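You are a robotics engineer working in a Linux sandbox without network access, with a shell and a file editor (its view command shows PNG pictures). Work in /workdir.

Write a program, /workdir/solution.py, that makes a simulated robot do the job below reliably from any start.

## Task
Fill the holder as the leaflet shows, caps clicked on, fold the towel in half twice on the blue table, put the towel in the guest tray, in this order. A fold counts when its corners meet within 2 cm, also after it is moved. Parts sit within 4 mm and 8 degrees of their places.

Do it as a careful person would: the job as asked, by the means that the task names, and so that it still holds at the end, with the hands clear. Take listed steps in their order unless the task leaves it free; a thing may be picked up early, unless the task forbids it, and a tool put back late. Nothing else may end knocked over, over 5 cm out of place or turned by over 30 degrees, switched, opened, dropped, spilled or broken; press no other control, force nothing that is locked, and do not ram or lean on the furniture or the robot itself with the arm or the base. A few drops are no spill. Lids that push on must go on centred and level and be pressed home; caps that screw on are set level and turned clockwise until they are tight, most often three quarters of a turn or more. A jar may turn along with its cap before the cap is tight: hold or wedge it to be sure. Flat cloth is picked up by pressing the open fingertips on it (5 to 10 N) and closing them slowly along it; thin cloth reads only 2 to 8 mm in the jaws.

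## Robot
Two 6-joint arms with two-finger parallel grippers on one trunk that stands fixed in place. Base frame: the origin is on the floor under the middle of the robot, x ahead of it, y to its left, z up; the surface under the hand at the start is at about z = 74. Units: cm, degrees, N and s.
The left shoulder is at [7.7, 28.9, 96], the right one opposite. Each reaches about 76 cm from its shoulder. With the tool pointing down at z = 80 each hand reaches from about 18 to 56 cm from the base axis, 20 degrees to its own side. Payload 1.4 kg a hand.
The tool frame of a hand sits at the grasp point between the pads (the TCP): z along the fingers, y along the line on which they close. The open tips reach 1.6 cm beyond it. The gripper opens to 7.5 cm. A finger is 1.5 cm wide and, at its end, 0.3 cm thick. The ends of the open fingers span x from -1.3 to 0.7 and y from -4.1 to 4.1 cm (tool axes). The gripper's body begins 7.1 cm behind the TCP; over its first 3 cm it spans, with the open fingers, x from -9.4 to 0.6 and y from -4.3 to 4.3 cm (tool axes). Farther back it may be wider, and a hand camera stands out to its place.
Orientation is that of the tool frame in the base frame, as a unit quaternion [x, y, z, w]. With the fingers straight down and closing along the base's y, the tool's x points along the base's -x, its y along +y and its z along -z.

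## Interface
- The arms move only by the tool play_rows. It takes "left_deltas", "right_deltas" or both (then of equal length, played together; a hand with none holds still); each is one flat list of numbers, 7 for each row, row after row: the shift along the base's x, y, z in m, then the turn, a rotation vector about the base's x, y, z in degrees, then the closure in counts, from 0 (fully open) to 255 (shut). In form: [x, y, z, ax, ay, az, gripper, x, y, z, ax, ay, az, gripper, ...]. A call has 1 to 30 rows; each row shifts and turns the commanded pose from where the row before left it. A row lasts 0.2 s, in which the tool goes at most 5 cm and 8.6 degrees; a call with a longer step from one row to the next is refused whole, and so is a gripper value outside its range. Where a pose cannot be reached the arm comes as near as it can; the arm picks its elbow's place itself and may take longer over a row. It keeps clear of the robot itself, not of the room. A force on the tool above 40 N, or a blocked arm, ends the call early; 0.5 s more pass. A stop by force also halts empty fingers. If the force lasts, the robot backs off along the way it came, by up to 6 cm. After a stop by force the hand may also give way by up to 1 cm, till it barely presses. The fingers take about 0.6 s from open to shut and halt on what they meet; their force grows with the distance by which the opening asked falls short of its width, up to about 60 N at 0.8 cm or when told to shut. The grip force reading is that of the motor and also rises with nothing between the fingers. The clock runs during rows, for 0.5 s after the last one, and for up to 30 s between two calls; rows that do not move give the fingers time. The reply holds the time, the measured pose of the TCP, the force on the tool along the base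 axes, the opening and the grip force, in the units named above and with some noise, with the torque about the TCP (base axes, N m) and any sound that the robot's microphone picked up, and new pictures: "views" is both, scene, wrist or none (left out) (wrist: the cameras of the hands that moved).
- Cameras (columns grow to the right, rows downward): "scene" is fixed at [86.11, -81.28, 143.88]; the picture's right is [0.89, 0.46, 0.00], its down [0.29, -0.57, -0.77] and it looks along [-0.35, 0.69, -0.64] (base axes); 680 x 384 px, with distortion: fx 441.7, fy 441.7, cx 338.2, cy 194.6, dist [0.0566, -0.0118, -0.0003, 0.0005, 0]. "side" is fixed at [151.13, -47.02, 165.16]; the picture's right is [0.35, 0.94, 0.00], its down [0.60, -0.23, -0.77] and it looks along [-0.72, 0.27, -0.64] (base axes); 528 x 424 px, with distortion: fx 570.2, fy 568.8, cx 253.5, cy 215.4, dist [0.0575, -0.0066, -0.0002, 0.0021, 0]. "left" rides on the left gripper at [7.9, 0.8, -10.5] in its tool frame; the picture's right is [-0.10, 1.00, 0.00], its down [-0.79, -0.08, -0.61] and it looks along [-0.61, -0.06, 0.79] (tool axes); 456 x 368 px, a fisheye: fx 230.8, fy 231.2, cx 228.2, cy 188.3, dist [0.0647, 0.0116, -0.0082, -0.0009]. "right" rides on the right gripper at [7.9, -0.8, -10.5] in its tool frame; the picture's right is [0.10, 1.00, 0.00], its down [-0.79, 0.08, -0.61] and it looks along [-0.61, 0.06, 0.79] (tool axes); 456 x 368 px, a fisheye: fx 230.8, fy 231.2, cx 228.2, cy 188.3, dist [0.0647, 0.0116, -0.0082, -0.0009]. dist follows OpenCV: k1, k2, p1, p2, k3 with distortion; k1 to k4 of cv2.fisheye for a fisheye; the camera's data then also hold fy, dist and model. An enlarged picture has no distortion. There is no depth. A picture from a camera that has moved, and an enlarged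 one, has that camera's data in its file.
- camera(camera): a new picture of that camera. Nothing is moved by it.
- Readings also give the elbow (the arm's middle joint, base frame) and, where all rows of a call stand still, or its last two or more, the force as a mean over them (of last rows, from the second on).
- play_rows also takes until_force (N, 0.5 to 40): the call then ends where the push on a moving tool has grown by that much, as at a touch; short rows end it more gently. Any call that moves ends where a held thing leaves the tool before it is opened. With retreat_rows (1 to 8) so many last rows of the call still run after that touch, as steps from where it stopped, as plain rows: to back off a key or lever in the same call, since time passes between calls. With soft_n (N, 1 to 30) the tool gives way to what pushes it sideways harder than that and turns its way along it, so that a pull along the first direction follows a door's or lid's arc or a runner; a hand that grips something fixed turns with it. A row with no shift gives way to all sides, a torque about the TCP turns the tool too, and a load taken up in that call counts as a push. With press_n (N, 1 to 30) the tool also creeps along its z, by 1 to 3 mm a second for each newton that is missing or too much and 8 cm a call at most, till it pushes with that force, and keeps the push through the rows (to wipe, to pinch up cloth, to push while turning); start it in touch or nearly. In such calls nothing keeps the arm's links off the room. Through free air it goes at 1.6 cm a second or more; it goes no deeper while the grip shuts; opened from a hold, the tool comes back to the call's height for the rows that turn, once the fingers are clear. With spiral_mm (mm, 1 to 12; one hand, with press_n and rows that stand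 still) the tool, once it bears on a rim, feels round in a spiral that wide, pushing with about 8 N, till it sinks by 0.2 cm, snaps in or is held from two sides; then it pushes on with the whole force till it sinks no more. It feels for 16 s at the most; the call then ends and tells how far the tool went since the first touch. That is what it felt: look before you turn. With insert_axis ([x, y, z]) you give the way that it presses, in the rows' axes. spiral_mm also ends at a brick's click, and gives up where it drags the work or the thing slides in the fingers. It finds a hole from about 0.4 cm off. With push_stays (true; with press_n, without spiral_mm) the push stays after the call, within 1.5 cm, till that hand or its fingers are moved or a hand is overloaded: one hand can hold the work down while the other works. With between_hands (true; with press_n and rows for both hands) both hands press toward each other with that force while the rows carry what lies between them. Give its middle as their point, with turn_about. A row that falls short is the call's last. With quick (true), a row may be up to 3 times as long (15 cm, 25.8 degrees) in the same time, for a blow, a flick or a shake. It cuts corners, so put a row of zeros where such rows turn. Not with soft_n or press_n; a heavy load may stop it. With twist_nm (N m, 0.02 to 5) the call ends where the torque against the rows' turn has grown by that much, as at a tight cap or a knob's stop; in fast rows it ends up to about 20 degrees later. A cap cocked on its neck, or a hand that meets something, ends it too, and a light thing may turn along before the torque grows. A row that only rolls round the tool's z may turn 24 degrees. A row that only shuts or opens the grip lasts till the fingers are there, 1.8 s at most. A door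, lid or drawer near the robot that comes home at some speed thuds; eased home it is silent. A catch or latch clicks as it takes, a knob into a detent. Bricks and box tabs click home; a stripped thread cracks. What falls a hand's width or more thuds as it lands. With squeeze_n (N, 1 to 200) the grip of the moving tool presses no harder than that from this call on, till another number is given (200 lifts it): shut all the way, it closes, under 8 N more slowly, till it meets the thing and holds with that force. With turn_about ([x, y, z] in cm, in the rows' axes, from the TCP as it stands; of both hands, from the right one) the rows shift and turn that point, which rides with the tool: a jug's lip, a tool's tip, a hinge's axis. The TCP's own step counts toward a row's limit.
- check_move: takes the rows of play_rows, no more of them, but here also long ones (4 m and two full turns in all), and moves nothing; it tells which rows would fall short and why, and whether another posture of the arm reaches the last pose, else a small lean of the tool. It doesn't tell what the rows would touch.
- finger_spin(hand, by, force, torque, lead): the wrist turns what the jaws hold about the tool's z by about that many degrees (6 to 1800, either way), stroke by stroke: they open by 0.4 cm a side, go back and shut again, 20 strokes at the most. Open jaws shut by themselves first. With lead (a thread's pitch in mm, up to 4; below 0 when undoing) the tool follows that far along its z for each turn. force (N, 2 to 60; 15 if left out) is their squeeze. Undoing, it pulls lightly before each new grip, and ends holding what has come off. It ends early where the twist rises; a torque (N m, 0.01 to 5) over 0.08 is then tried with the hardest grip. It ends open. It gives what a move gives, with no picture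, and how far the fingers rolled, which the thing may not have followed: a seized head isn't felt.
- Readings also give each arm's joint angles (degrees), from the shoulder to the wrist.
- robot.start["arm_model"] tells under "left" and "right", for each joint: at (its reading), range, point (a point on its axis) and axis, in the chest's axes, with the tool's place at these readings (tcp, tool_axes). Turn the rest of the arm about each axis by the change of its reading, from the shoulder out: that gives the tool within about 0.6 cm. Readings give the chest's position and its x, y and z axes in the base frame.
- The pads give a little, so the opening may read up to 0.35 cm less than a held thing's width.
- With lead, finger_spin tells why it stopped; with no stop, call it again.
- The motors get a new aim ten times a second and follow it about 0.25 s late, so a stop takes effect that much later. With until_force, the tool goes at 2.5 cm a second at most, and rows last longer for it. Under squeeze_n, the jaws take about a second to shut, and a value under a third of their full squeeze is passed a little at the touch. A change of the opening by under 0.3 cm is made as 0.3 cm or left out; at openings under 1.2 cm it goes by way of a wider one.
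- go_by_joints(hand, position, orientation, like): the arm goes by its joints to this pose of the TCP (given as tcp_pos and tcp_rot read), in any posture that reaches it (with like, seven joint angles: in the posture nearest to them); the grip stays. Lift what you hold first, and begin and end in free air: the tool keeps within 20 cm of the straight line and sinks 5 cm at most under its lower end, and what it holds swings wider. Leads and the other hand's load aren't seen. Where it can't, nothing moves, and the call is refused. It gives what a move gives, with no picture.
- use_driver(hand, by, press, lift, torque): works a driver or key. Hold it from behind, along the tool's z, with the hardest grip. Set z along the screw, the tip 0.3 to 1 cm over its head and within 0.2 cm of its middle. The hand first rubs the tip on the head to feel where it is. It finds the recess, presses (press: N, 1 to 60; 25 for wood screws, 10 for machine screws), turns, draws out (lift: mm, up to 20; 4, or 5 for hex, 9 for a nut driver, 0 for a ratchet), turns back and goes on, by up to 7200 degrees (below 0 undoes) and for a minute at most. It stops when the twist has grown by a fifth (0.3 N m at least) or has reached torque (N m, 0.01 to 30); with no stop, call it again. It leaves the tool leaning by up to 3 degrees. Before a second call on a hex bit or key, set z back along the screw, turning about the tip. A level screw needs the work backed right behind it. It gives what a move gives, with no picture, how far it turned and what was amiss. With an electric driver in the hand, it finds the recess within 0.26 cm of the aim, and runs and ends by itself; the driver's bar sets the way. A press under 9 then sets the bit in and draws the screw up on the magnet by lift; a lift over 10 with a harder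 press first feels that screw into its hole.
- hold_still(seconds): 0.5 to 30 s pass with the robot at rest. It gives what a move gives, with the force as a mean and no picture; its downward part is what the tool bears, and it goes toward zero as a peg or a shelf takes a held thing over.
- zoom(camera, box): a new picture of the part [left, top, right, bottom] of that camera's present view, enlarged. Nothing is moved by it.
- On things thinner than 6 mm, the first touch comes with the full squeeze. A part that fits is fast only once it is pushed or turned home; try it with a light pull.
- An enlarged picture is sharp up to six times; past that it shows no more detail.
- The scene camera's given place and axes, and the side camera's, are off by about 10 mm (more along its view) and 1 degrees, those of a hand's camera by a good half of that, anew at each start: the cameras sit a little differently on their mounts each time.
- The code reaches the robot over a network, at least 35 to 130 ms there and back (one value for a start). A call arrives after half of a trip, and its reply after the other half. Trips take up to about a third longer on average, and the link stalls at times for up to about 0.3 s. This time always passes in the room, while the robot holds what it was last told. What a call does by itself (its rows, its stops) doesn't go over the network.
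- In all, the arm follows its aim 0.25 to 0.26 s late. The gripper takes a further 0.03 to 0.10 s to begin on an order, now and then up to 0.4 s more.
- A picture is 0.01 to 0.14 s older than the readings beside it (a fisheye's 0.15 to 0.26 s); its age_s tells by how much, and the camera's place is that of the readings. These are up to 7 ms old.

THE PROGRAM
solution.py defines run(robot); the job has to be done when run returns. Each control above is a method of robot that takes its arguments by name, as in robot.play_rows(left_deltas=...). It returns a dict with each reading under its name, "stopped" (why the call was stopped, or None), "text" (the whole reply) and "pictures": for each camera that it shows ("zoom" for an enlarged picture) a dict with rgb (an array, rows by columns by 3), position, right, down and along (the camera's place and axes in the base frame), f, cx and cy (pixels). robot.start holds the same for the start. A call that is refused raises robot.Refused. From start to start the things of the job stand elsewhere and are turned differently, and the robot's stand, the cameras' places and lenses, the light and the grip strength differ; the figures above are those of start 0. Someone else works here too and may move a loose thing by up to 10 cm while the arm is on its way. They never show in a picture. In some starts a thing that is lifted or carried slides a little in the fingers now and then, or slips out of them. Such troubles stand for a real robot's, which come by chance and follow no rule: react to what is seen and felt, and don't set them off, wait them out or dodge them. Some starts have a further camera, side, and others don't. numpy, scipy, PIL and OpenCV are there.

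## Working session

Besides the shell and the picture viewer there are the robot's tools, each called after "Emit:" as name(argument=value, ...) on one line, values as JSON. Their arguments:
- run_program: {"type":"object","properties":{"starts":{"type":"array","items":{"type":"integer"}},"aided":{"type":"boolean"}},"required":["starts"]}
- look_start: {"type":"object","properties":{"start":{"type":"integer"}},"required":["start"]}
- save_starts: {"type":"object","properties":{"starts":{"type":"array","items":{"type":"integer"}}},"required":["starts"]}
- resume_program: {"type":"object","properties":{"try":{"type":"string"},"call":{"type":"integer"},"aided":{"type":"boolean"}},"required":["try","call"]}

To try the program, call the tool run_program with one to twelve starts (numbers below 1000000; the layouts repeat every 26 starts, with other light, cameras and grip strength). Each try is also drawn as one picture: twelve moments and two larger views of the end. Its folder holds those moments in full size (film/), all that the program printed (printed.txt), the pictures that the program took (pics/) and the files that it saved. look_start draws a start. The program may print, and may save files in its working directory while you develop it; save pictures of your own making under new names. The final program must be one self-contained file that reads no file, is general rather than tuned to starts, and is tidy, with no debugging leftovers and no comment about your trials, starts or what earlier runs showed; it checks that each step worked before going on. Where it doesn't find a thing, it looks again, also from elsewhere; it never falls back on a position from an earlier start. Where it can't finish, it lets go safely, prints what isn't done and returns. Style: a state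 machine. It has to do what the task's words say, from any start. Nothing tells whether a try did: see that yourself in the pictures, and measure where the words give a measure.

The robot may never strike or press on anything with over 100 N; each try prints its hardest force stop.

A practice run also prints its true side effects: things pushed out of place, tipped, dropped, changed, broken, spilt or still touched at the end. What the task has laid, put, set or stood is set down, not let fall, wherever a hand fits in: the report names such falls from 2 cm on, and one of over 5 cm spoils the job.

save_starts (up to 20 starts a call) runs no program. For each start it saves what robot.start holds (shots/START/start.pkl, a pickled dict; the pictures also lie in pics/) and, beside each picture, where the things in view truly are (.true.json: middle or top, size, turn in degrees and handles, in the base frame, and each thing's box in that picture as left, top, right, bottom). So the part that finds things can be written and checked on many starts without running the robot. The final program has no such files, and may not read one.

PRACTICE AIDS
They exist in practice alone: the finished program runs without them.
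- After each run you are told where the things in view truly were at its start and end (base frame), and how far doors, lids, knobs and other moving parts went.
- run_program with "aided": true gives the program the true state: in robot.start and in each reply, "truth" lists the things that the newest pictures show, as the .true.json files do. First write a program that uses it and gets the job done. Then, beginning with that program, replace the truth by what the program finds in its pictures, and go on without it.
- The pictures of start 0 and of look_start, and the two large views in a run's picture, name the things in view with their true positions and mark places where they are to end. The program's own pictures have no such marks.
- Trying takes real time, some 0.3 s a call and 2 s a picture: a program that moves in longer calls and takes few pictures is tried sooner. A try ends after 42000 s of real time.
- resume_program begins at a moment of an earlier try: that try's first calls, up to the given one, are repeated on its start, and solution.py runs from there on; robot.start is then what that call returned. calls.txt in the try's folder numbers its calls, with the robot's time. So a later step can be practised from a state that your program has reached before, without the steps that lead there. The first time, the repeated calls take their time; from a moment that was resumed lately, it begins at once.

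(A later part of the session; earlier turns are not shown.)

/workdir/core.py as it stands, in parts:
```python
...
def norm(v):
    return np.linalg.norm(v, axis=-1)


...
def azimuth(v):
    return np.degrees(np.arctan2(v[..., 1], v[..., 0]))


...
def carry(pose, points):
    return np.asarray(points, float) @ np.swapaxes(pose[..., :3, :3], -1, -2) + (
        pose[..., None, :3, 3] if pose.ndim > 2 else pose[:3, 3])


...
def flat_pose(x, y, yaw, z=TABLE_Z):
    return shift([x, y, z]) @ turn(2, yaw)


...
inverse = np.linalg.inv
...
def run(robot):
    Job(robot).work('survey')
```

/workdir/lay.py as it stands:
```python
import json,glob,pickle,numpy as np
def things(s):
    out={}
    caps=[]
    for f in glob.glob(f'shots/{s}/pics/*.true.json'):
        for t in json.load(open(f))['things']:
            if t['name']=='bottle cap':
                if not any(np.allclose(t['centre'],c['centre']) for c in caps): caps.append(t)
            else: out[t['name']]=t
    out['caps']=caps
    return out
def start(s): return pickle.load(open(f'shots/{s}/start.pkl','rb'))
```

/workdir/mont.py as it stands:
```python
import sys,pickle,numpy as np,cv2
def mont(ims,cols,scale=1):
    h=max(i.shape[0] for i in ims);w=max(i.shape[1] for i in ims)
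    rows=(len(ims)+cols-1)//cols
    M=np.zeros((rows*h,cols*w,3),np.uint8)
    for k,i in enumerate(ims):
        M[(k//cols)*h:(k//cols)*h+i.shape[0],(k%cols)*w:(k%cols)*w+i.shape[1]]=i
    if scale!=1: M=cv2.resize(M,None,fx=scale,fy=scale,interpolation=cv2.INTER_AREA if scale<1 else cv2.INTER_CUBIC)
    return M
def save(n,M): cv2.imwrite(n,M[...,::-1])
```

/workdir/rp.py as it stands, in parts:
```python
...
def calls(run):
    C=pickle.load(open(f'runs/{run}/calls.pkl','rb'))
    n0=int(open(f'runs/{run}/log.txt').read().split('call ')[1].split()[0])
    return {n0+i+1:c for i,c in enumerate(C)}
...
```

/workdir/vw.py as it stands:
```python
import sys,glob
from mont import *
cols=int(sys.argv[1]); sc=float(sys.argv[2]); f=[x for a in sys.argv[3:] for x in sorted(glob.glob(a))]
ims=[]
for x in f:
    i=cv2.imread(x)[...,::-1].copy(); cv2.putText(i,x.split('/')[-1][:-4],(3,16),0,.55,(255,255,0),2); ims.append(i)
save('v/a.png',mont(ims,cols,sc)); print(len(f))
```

View /workdir/v/a.png

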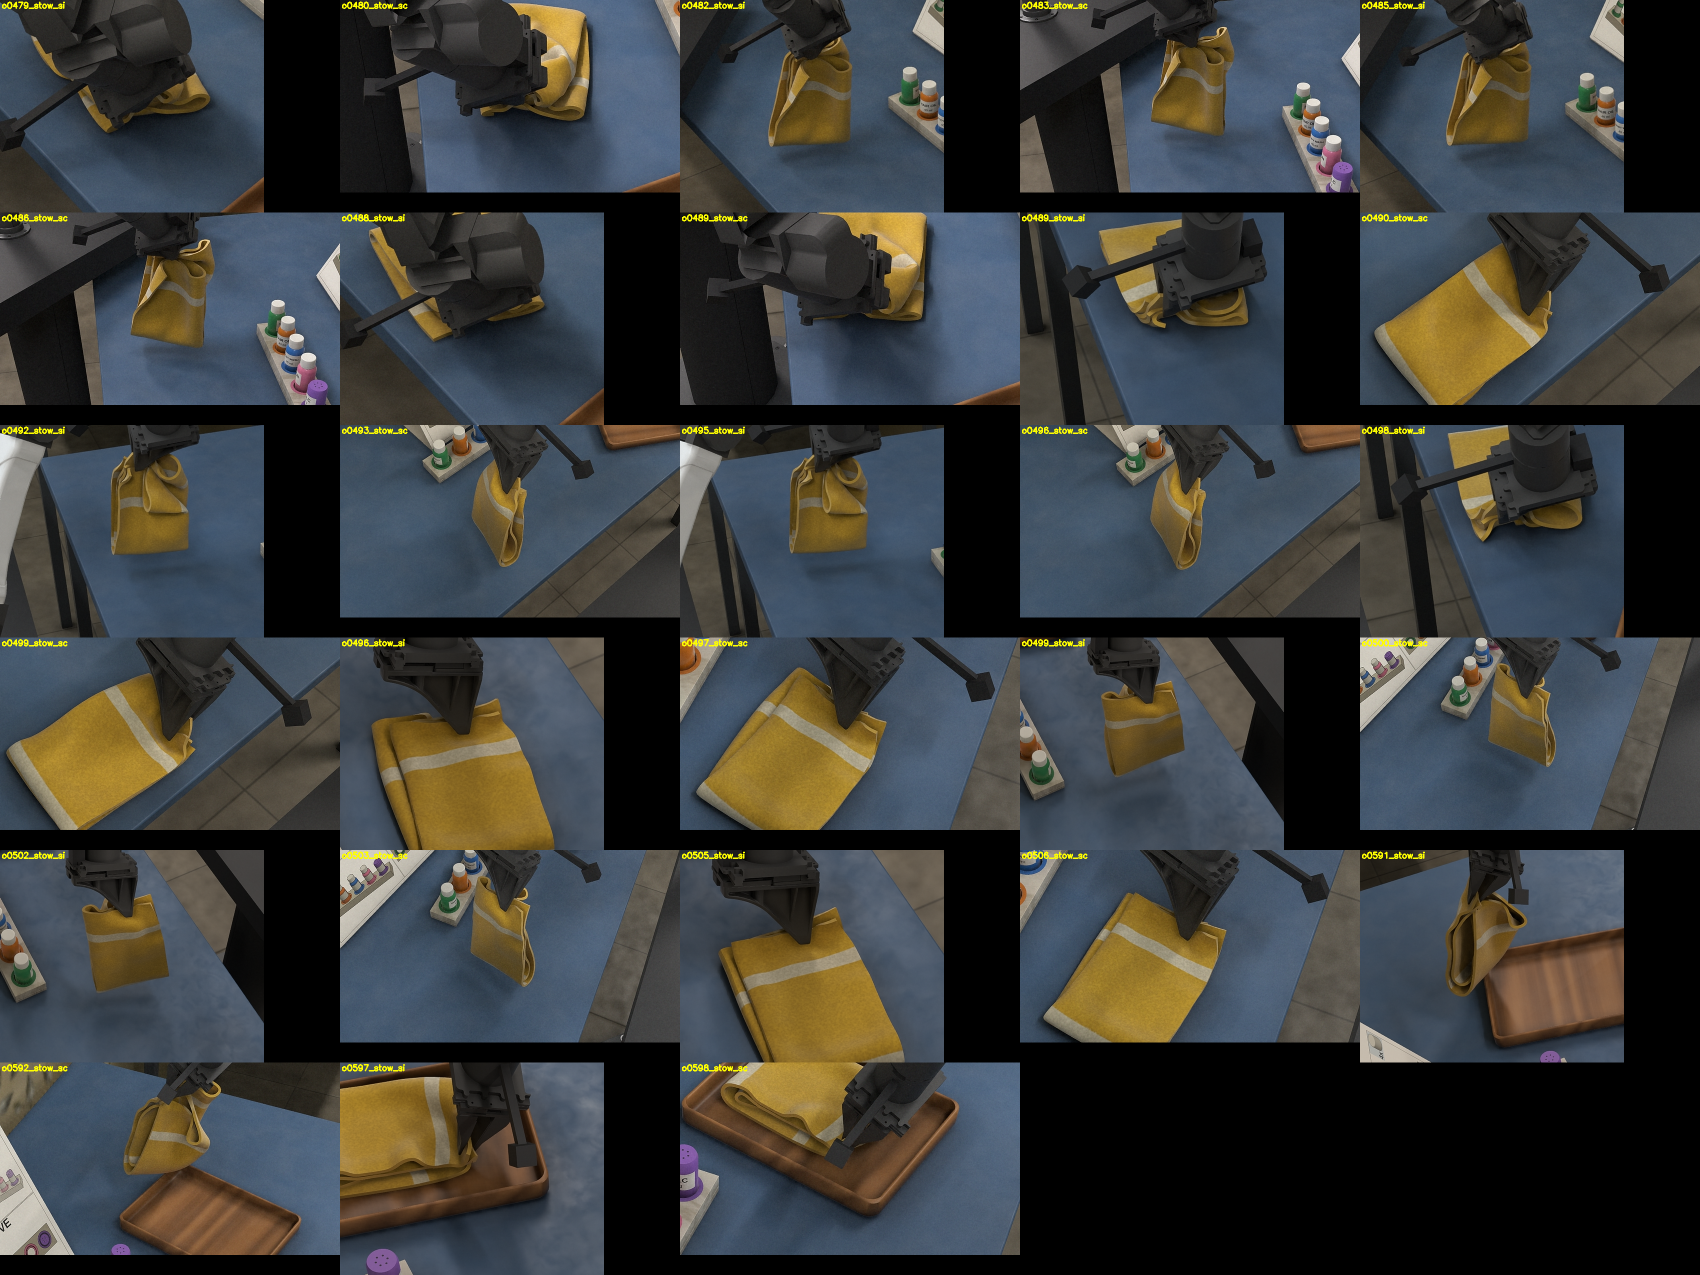

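```bash
cd /workdir && for s in 104 105 107; do ls runs/058_start$s/o*wise* | xargs -n1 basename | tr '\n' ' '; echo; grep -E "stretch ##|^== (fold_l|spread|shake)" runs/058_start$s/log.txt | tr '\n' ';' | sed 's/ real [0-9]*//g; s/  */ /g' | cut -c1-900; echo; done; python - <<'E'
import glob,subprocess
fs=[]
for s in (104,105,107):
    g=sorted(glob.glob(f'runs/058_start{s}/o*wise*')); fs+=g[2:6]
    t=sorted(glob.glob(f'runs/058_start{s}/t[0-9]*')); n=int(g[0].split('/o')[1][:4]); fs+=[x for x in t if int(x[-7:-4])<n][-1:]+[x for x in t if int(x[-7:-4])>n][:1]
subprocess.run(['python','vw.py','6','.5']+fs)
E
```

```text
o0407_wise_si.png o0409_wise_sc.png o0411_wise_si.png o0412_wise_sc.png o0418_wise_si.png o0419_wise_sc.png o0423_wise_si.png o0424_wise_sc.png o0428_wise_si.png o0429_wise_sc.png 
== fold_lengthwise call 311;== spread_out call 311;== shake_out call 311;== fold_lengthwise call 330;== spread_out call 330; stretch ## 37.9 z [ 82.3 81.4 96.2 105.5];== fold_lengthwise call 373;== fold_lengthwise call 390; stretch ## 38.6 z [103.1 101.2 75.9 80.3];== fold_lengthwise call 525;== spread_out call 525;== shake_out call 525;== fold_lengthwise call 544;== spread_out call 544; stretch ## 43.2 z [100.3 93.7 96.7 99.9];== fold_lengthwise call 590;== spread_out call 590; stretch ## 39.0 z [101.2 94.2 98.4 101.8];== fold_lengthwise call 627;

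o0383_wise_si.png o0385_wise_sc.png o0387_wise_si.png o0388_wise_sc.png o0394_wise_si.png o0395_wise_sc.png o0399_wise_si.png o0400_wise_sc.png o0404_wise_si.png o0405_wise_sc.png 
== fold_lengthwise call 265;== spread_out call 265;== shake_out call 265;== fold_lengthwise call 284;== spread_out call 284; stretch ## 38.1 z [101.8 102.5 79.5 76.1];== fold_lengthwise call 329;== spread_out call 329; stretch ## 38.9 z [ 80.4 82.9 101.5 101.7];== fold_lengthwise call 366; stretch ## 38.9 z [101.5 102.9 79.1 78.9];== fold_lengthwise call 566;== spread_out call 566;== shake_out call 566;== fold_lengthwise call 587;== spread_out call 587;== shake_out call 587;== fold_lengthwise call 606;

o0413_wise_si.png o0415_wise_sc.png o0417_wise_si.png o0418_wise_sc.png o0423_wise_si.png o0424_wise_sc.png o0428_wise_si.png o0429_wise_sc.png o0433_wise_si.png o0434_wise_sc.png o0686_wise_si.png o0687_wise_sc.png o0689_wise_si.png o0690_wise_sc.png o0696_wise_si.png o0697_wise_sc.png o0701_wise_si.png o0702_wise_sc.png o0706_wise_si.png o0707_wise_sc.png 
== fold_lengthwise call 278;== spread_out call 278;== shake_out call 278;== fold_lengthwise call 297;== spread_out call 297;== fold_lengthwise call 326;== spread_out call 326; stretch ## 37.6 z [102.3 102.8 79.2 80.4];== fold_lengthwise call 369;== fold_lengthwise call 396; stretch ## 38.2 z [ 77.5 80. 102.4 102.8];== fold_lengthwise call 539;== spread_out call 539;== shake_out call 539;== fold_lengthwise call 559;== spread_out call 559; stretch ## 38.3 z [94.7 91.4 91.1 97. ];== fold_lengthwise call 595;== spread_out call 595;== fold_lengthwise call 629;== spread_out call 629; stretch ## 37.7 z [102.3 103.1 80.8 82.4];== fold_lengthwise call 670; stretch ## 39.2 z [ 78.8 77.8 102.1 103.5];

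18
```

View /workdir/v/a.png

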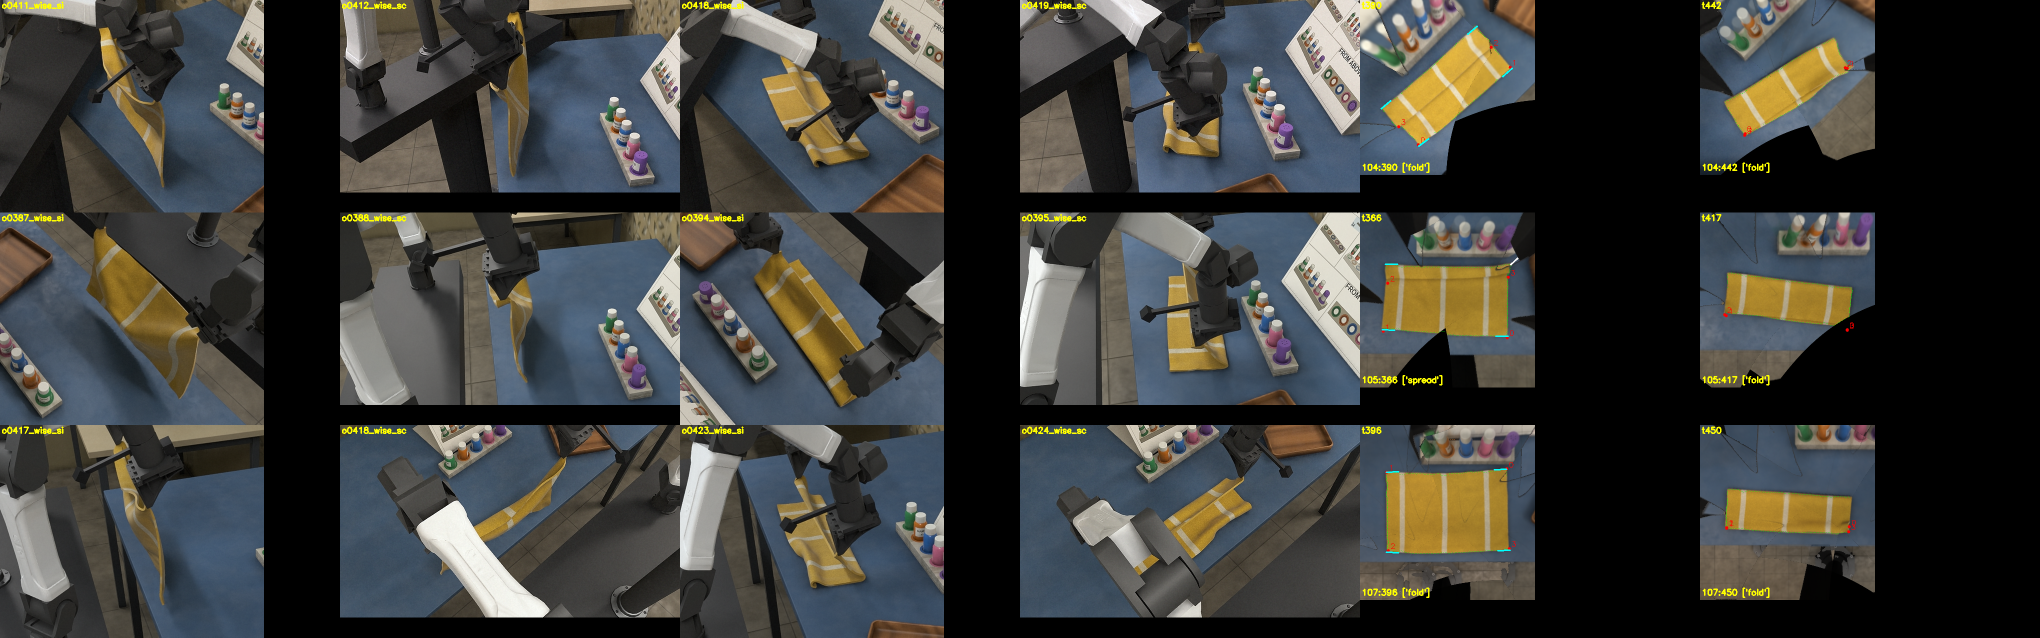

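```bash
cd /workdir && cat rp.py | head -40; cat > ms.py <<'E'
"""all pinches in runs: outcome, with corner motion"""
from rp import *
import re
for a in sys.argv[1:]:
  for r in sorted(glob.glob(f'runs/{a}*')):
    try: C=pickle.load(open(r+'/calls.pkl','rb'))
    except Exception: continue
    for i,(c,k,rep) in enumerate(C):
        if c=='play_rows' and k.get('squeeze_n')==200 and 'press_n' in k and i+2<len(C):
            h='left' if 'left_deltas' in k else 'right'
            R=[C[j][2] for j in (i-1,i,i+1,i+2)]
            tc=[next((np.array(t['own_corners']) for t in x.get('truth',[]) if t['name']=='towel'),None) for x in R]
            p=np.array(R[1][h+'_tcp_pos']); M=Rotation.from_quat(R[1][h+'_tcp_rot']).as_matrix()
            ok=R[3][h+'_finger_gap']>0.03
            mv=''
            if tc[0] is not None and tc[3] is not None:
                j=norm((tc[0]-p)[:,:2]).argmin(); F=flat_pose(*p[:2],azimuth(M[:,1])-90); mv=[carry(inverse(F),t[j]).round(1).tolist() for t in (tc[0],tc[2],tc[3])]
            if R[1][h+'_finger_gap']<4 or not ok: print(r[-7:],i+1,h[0],'OK ' if ok else 'MISS','op',R[1][h+'_finger_gap'],'tilt %.0f lean %.0f'%(np.degrees(np.arcsin(-M[2,0])),np.degrees(np.arcsin(M[2,1]))),'z',[x[h+'_tcp_pos'][2] for x in R],'Fz',[x[h+'_wrist_force'][2] for x in R[1:3]],R[3][h+'_finger_gap'],*mv)
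E
python ms.py 058 | grep -c OK; python ms.py 058 057 | grep MISS | cut -c1-200;  python ms.py 058 | grep OK | head -14 | cut -c1-200
```

```text
"""offline replay helpers"""
import pickle,glob,os,sys
import core
from core import *
import lay
np.set_printoptions(precision=2,suppress=True,linewidth=200,legacy='1.25')
class Un(pickle.Unpickler):
    def find_class(self,m,n): return getattr(core,n) if hasattr(core,n) and 'numpy' not in m and m!='builtins' else super().find_class(m,n)
def snap(run,n): return Un(open(f'runs/{run}/snap/{n:03d}.pkl','rb')).load()[0]
def calls(run):
    C=pickle.load(open(f'runs/{run}/calls.pkl','rb'))
    n0=int(open(f'runs/{run}/log.txt').read().split('call ')[1].split()[0])
    return {n0+i+1:c for i,c in enumerate(C)}
def picture(run,C,n):
    (cam,p),=C[n][2]['pictures'].items(); p=dict(p); p['rgb']=cv2.imread(f'runs/{run}/my/{n:03d}_{cam}.png')[...,::-1].copy(); return cam,p
def start(run):
    f=f'runs/{run}/start.pkl'
    return pickle.load(open(f,'rb')) if os.path.exists(f) else lay.start(int(run.split('start')[1]))
class Fake:
    class Refused(Exception): pass
    def __init__(s,run): s.start=start(run)
def draw(view,pts,col=(255,0,0),img=None,z=2):
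    if img is None: img=cv2.resize(np.clip(view.image,0,255).astype(np.uint8),None,fx=z,fy=z,interpolation=cv2.INTER_CUBIC)
    for p in view.project(np.reshape(pts,(-1,3))):
        if np.isfinite(p).all() and abs(p).max()<5000: cv2.circle(img,tuple(np.round((p+.5)*z-.5).astype(int).tolist()),1,col,-1)
    return img
def show(imgs,cols=3,f='v/a.png'):
    h=max(i.shape[0] for i in imgs); w=max(i.shape[1] for i in imgs); rows=-(-len(imgs)//cols)
    M=np.zeros((rows*h,min(cols,len(imgs))*w,3),np.uint8)
    for k,i in enumerate(imgs): M[k//cols*h:k//cols*h+i.shape[0],k%cols*w:k%cols*w+i.shape[1]]=i
    cv2.imwrite(f,M[...,::-1])
COL=np.array([(0,200,0),(255,128,0),(0,0,255),(255,100,170),(150,60,220),(255,255,255),(70,100,140),(230,200,30),(120,70,30),(150,150,150),(0,0,0),(60,0,0)],np.uint8)
def survey_views(run,job,last=30):
    S=start(run); C=calls(run); cal=job.scene.calibration; cnt={}; out=[]
    for cam,p in list(S['pictures'].items())+[picture(run,C,n) for n in C if n<=last and C[n][0]=='camera']:
        v=View(p,job.scene.blues.get(cam)); v.camera=cam; v.shot=cnt[cam]=cnt.get(cam,-1)+1; cal.aim(v); out.append(v)
    return out
def top(v,c,z,r=24,cell=.2):
    ax=np.arange(-r,r,cell); P=grid(ax+c[0],ax+c[1],[z]).reshape(len(ax),len(ax),3)[::-1,::-1]
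    return v.sample(v.image,v.project(P)).astype(np.uint8).copy(),COL[v.label_at(P)]
92
tart104 379 l MISS op 3.51 tilt 7 lean -9 z [75.95, 75.88, 75.67, 75.67] Fz [5.7, 2.2] 0.0 [-1.2, -0.2, 0.3] [-0.9, -2.2, 0.2] [-0.8, -2.3, 0.1]
tart106 482 l MISS op 5.02 tilt 16 lean 13 z [76.38, 76.14, 75.68, 75.48] Fz [4.5, 4.8] 0.0 [-5.5, 7.1, 0.7] [-5.4, 6.7, 1.1] [-5.3, 6.5, 1.3]
tart106 497 l MISS op 4.98 tilt 18 lean -16 z [76.54, 76.48, 76.06, 76.09] Fz [3.5, 5.0] 0.0 [-0.9, -0.8, 1.6] [-0.6, -0.5, 0.2] [-0.5, -0.8, 0.1]
tart107 311 r MISS op 3.55 tilt 13 lean 11 z [76.4, 75.96, 75.82, 75.83] Fz [4.9, 3.4] 0.0 [-1.3, 0.3, 0.3] [-0.8, 1.4, 0.2] [-0.8, 1.6, 0.1]
tart107 375 l MISS op 3.5 tilt 12 lean -13 z [76.38, 76.19, 76.11, 76.12] Fz [6.0, 4.7] 0.0 [-1.0, 0.6, 0.3] [-0.5, -1.3, 0.2] [-0.5, -1.5, 0.1]
tart110 317 r MISS op 3.47 tilt 11 lean 10 z [76.09, 75.99, 75.77, 75.89] Fz [5.6, 9.3] 0.0 [-1.1, 0.7, 0.3] [-0.7, 1.7, 0.2] [-0.6, 1.7, 0.1]
tart110 347 r MISS op 3.51 tilt 11 lean 10 z [76.03, 76.0, 75.79, 75.86] Fz [4.9, 1.8] 0.0 [-1.8, 0.9, 0.4] [-1.1, 1.5, 0.3] [-1.2, 2.0, 0.2]
tart110 383 r MISS op 3.51 tilt 11 lean 10 z [76.19, 76.0, 75.91, 75.88] Fz [7.8, 0.8] 0.0 [-1.7, 0.5, 0.7] [-1.5, 0.8, 0.5] [-1.5, 1.8, 0.3]
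tart110 414 r MISS op 3.51 tilt 11 lean 10 z [76.23, 76.02, 75.8, 75.92] Fz [4.3, 7.3] 0.0 [-1.6, 0.9, 0.7] [-1.4, 1.6, 0.3] [-1.4, 1.6, 0.2]
tart112 271 l MISS op 4.98 tilt 42 lean -13 z [76.27, 76.19, 75.63, 75.46] Fz [2.2, 2.8] 0.0 [-0.9, -0.4, 1.5] [-1.5, 0.0, 1.2] [-1.5, 0.2, 0.9]
tart122 353 r MISS op 3.5 tilt -16 lean 12 z [76.32, 76.28, 76.1, 76.2] Fz [1.9, 2.6] 0.0 [-2.1, 0.5, 0.3] [-1.9, 0.4, 0.3] [-2.1, 0.7, 0.3]
tart100 355 r MISS op 3.5 tilt 6 lean 8 z [75.97, 75.83, 75.66, 75.71] Fz [6.1, 7.3] 0.0 [5.1, 0.6, 2.6] [5.5, 0.5, 2.2] [5.6, 0.6, 2.2]
start95 528 r MISS op 4.94 tilt 35 lean 16 z [76.98, 76.84, 76.41, 76.22] Fz [3.5, 1.8] 0.0 [2.9, 0.6, 1.1] [3.3, 0.9, 0.5] [3.4, 1.3, 0.6]
start95 616 r MISS op 3.53 tilt 15 lean 11 z [76.13, 76.1, 75.93, 75.95] Fz [3.0, 4.7] 0.0 [-1.5, 0.5, 0.3] [-1.3, 0.4, 0.3] [-1.2, 0.5, 0.3]
start95 671 r MISS op 4.99 tilt 29 lean 15 z [76.78, 76.74, 76.26, 76.28] Fz [2.6, 2.4] 0.0 [1.9, 1.3, 1.7] [2.1, 0.6, 1.0] [2.6, 1.0, 0.6]
start95 728 r MISS op 4.99 tilt 37 lean 14 z [76.77, 76.81, 76.22, 76.11] Fz [4.2, 4.6] 0.0 [0.2, 1.4, 1.2] [0.9, 1.1, 0.2] [0.1, 1.2, 2.0]
start95 1147 r MISS op 3.53 tilt 44 lean 11 z [76.57, 76.51, 76.35, 76.4] Fz [4.2, 4.2] 0.0 [-1.6, 0.8, 0.5] [-0.5, 0.2, 0.5] [-0.0, 0.4, 0.3]
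start95 1444 r MISS op 3.48 tilt 14 lean 11 z [76.13, 76.11, 76.02, 76.09] Fz [2.4, 5.1] 0.0 [1.2, 1.6, 0.2] [1.6, 0.9, 0.1] [1.6, 1.2, 0.1]
start95 1500 r MISS op 4.99 tilt 36 lean 15 z [76.82, 76.82, 76.29, 76.25] Fz [3.4, 3.4] 0.0 [2.8, 0.4, 0.9] [2.8, 0.2, 0.5] [3.0, 0.7, 0.4]
tart104 317 r OK  op 3.49 tilt 29 lean 12 z [76.9, 76.63, 76.72, 76.72] Fz [3.5, 6.4] 0.48 [-7.5, 1.3, 0.3] [-6.9, 1.3, 0.3] [-6.8, 1.2, 0.3]
tart104 336 l OK  op 3.49 tilt 7 lean -9 z [76.03, 75.81, 76.16, 76.15] Fz [5.7, 0.0] 0.32 [-2.9, 0.2, 0.5] [-2.1, -0.3, 0.4] [-2.2, -0.3, 0.4]
tart104 344 r OK  op 3.46 tilt 23 lean 12 z [76.55, 76.49, 76.46, 76.57] Fz [2.0, 5.6] 0.2 [-5.9, -0.9, 1.2] [-4.4, -1.0, 2.3] [-3.8, -0.6, 3.7]
tart104 396 l OK  op 3.51 tilt 7 lean -9 z [75.9, 75.89, 75.82, 76.23] Fz [5.6, 1.1] 0.25 [-0.9, -0.2, 0.3] [-0.5, -1.8, 0.2] [-0.3, -2.3, 0.7]
tart104 404 r OK  op 3.49 tilt 30 lean 10 z [76.5, 76.45, 76.21, 76.25] Fz [3.8, 4.9] 0.2 [-0.6, 0.0, 0.3] [0.5, 0.2, 1.0] [0.6, 0.4, 1.0]
tart104 531 r OK  op 3.46 tilt 15 lean 10 z [76.34, 76.1, 76.0, 76.02] Fz [2.5, 5.9] 0.48 [-1.2, 0.0, 0.9] [-1.0, 0.6, 1.7] [-0.9, 0.7, 1.7]
tart104 550 l OK  op 3.51 tilt 7 lean -10 z [75.91, 75.83, 76.6, 76.56] Fz [5.3, 0.3] 0.36 [-9.6, -1.6, 0.3] [-8.6, -0.4, 0.3] [-8.4, -0.5, 0.3]
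tart104 558 r OK  op 3.49 tilt 45 lean 9 z [76.85, 76.64, 76.47, 76.71] Fz [2.3, 3.6] 0.17 [0.1, 0.2, 0.3] [1.5, 0.5, 1.1] [1.7, 0.7, 1.4]
tart104 596 l OK  op 3.49 tilt -0 lean -10 z [75.75, 75.71, 75.69, 75.7] Fz [6.6, 8.0] 0.87 [-4.8, -6.4, 0.3] [-4.8, -6.4, 0.3] [-4.8, -6.4, 0.3]
tart104 604 r OK  op 3.5 tilt 43 lean 11 z [77.41, 77.13, 77.14, 77.24] Fz [2.6, 4.4] 0.43 [-0.9, -0.6, 2.3] [0.4, 0.2, 2.8] [0.4, 0.3, 2.8]
tart105 272 l OK  op 3.48 tilt 14 lean -9 z [76.36, 76.15, 76.02, 76.51] Fz [5.3, 5.0] 0.38 [2.0, 1.1, 0.3] [2.3, 0.2, 0.4] [2.7, -0.3, 0.7]
tart105 290 l OK  op 3.45 tilt 14 lean -9 z [76.33, 76.02, 75.82, 76.31] Fz [4.1, 4.8] 0.2 [1.5, 0.5, 0.3] [1.9, 0.0, 0.2] [2.8, -1.1, 0.9]
tart105 335 l OK  op 3.51 tilt -9 lean -10 z [75.91, 75.81, 75.53, 75.68] Fz [5.4, 7.3] 0.23 [-1.8, 0.3, 0.3] [-1.8, -0.6, 0.3] [-2.3, -1.9, 0.3]
tart105 343 r OK  op 3.48 tilt -18 lean 9 z [76.11, 76.08, 75.83, 75.8] Fz [7.0, 6.1] 0.2 [-1.6, 0.3, 0.0] [-2.1, 1.3, 0.4] [-2.2, 1.6, 0.4]
```

```bash
cd /workdir && cp -r src src_058 && cat src/a_geometry.py | sed -n 1,135p; cat ed.py; cat mj.py; cat mjall; for s in 110 112 122; do grep -c "left the tool" runs/058_start$s/log.txt; done
```

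```text
"""Fill the bottle holder, click the caps on, fold the towel twice and lay it in the guest tray.

The cameras calibrate the arms on the things that stand on the table; a state machine then works
through the job and looks after every step. Units: cm, degrees, N. Poses are 4 x 4 matrices.
"""
from itertools import combinations, permutations

import cv2
import numpy as np
from scipy import ndimage
from scipy.spatial import cKDTree
from scipy.spatial.transform import Rotation

HANDS = ('left', 'right')
UP = np.array([0.0, 0.0, 1.0])
TABLE_Z = 74.0


class Trouble(Exception):
    """A step did not go as planned; the state machine decides what comes next."""


# ---------------------------------------------------------------------------------------------
# Geometry
# ---------------------------------------------------------------------------------------------

def norm(v):
    return np.linalg.norm(v, axis=-1)


def unit(v):
    return v / (norm(v)[..., None] + 1e-12)


def wrap(degrees):
    return (degrees + 180) % 360 - 180


def azimuth(v):
    return np.degrees(np.arctan2(v[..., 1], v[..., 0]))


def level(degrees):
    """The level unit vector with this azimuth."""
    a = np.radians(degrees)
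    return np.stack([np.cos(a), np.sin(a), 0 * a], -1)


def at_height(point, z):
    return np.array([point[0], point[1], z], float)


def shift(v):
    v = np.asarray(v, float)
    pose = np.tile(np.eye(4), v.shape[:-1] + (1, 1))
    pose[..., :3, 3] = v
    return pose


def turn(axis, degrees):
    """Rotation about x (0), y (1) or z (2); takes arrays of angles too."""
    a = np.radians(degrees)
    i, j = (axis + 1) % 3, (axis + 2) % 3
    pose = np.tile(np.eye(4), np.shape(a) + (1, 1))
    pose[..., i, i] = pose[..., j, j] = np.cos(a)
    pose[..., j, i] = np.sin(a)
    pose[..., i, j] = -np.sin(a)
    return pose


def twist(step):
    """Pose from a shift (first three numbers) and a rotation vector (last three)."""
    pose = shift(step[:3])
    pose[:3, :3] = Rotation.from_rotvec(step[3:], degrees=True).as_matrix()
    return pose


def difference(a, b):
    """Shift and rotation vector, along the base axes, that lead from pose a to pose b."""
    spin = Rotation.from_matrix(b[..., :3, :3] @ np.swapaxes(a[..., :3, :3], -1, -2))
    return np.concatenate([b[..., :3, 3] - a[..., :3, 3], spin.as_rotvec(degrees=True)], -1)


def stepped(pose, step):
    """The pose, shifted and turned in place along the base axes."""
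    moved = twist(step) @ pose
    moved[:3, 3] = pose[:3, 3] + step[:3]
    return moved


def between(a, b, shares):
    step = difference(a, b)
    return np.array([stepped(a, step * share) for share in shares])


def raised(pose, height):
    return shift(np.multiply.outer(height, UP)) @ pose


def carry(pose, points):
    return np.asarray(points, float) @ np.swapaxes(pose[..., :3, :3], -1, -2) + (
        pose[..., None, :3, 3] if pose.ndim > 2 else pose[:3, 3])


def place(pose):
    return pose[..., :3, 3]


def flat_pose(x, y, yaw, z=TABLE_Z):
    return shift([x, y, z]) @ turn(2, yaw)


def grid(*axes):
    return np.stack(np.meshgrid(*axes, indexing='ij'), -1).reshape(-1, len(axes)).astype(float)


inverse = np.linalg.inv
FINGERS_DOWN = np.diag([-1.0, 1.0, -1.0, 1.0])


def tool_pose(point, heading, tilt=0.0, roll=0.0):
    """Fingers down, then tilted so that they point toward the heading."""
    return shift(point) @ turn(2, heading) @ turn(1, -np.asarray(tilt)) @ turn(2, roll) @ FINGERS_DOWN


class Linkage:
    """Kinematics of one arm: yaw, three pitches, a sideways swing and a roll."""

    AXES = (2, 1, 1, 1, 0, 2)
    OFFSETS = ((0, 0, 0), (2, 0, 0), (0, 0, 26.4), (24.5, 0, 6), (0, 0, -7.4), (0, 0, 0))
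    TCP = np.array([4.4, 0, 16.63])
    # Mass (kg), the link that bears it and its place on that link.
    MASSES = ((1.2, 1, (0, 0, 13.2)), (0.9, 2, (12.2, 0, 3)), (0.45, 3, (0, 0, -3.7)),
              (0.4, 4, (0, 0, -3)), (0.55, 5, (-0.5, 0, -9)))
    STIFFNESS = np.radians([80, 80, 80, 10, 10, 10])
def sub(f,a,b,n=1):
    f='/workdir/src/'+f if '/' not in f else f
    s=open(f).read(); assert s.count(a)>=1,(f,a); assert n!=1 or s.count(a)==1,('many',a); open(f,'w').write(s.replace(a,b))
def cut(f,start,end,new):
    """replace from the text start up to (not including) the text end"""
    f='/workdir/src/'+f
    s=open(f).read(); i=s.index(start); j=len(s) if end is None else s.index(end,i+1); open(f,'w').write(s[:i]+new+s[j:])
from rp import *
import time
def mockjob(s):
    class F:
        class Refused(Exception): pass
        start=lay.start(s)
    job=Job(F()); sc=job.scene; T=lay.things(s); t=T['blue table']; W=flat_pose(*t['top'][:2],t['yaw'])
    sc.table=W@shift([0,-35.5,0]); sc.holder_mark=sc.calibration.add_landmark(*carry(W,[0,-1.5,0])[:2],t['yaw'])
    sc.tray=flat_pose(*T['tray']['top'][:2],T['tray']['yaw']); sc.leaflet=W@shift([0,5,0])
    for k in BOTTLES: th=sc.add(k,sc.hole(k),5); th.seated=th.capped=True
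    return job,W
if __name__=='__main__':
  for s in map(int,sys.argv[1:]):
    job,W=mockjob(s); arms=job.arms; t0=time.time(); f=lambda F:(place(F)[:2].round(0),'un',carry(inverse(W),place(F))[:2].round(1),round(wrap(azimuth(F[:3,0])-azimuth(W[:3,1]))))
    try: S,d=spreading_site(arms); print(s,"spread",*f(S)[1:],d,end=" ")
    except Trouble as e: print(s,e,end=' | ')
    try:
        F,sd=folding_site(arms); t1=time.time(); cs=Corner.pair(F); c1=[Course.along(a,3.5,(c,FIRST_FOLD)) for a,c in zip(arms,cs)]; fl,en=cs[::sd]
        print('fold',*f(F),sd,[(round(c.cost,1),TILTS[c.costs.argmin()]) for c in c1],'flip',[round(Course.along(a,5,(fl,SECOND_FOLD)).cost,1) for a in arms],end=' ')
        for a in arms:
            B=Berth(a,-sd); c=Course.along(a,7,(en,LIFT_STACK)).costs+B.costs; k=c.argmin()
            if c[k]<99: print(a.hand[0],round(c[k],1),TILTS[k],end=' ')
        print('%.0fs'%(t1-t0))
    except Trouble as e: print(e,[(a.hand[0],sd,round(Berth(a,sd).costs.min(),1)) for a in arms for sd in(1,-1)])
#!/bin/bash
cd /workdir; python build.py; (python mj.py 0 2 4 6 8 10 12 14 16 18 20 22 24 > /tmp/a.txt & python mj.py 1 3 5 7 9 11 13 15 17 19 21 23 25 > /tmp/b.txt; wait); sort -n /tmp/a.txt /tmp/b.txt
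9
4
5
```

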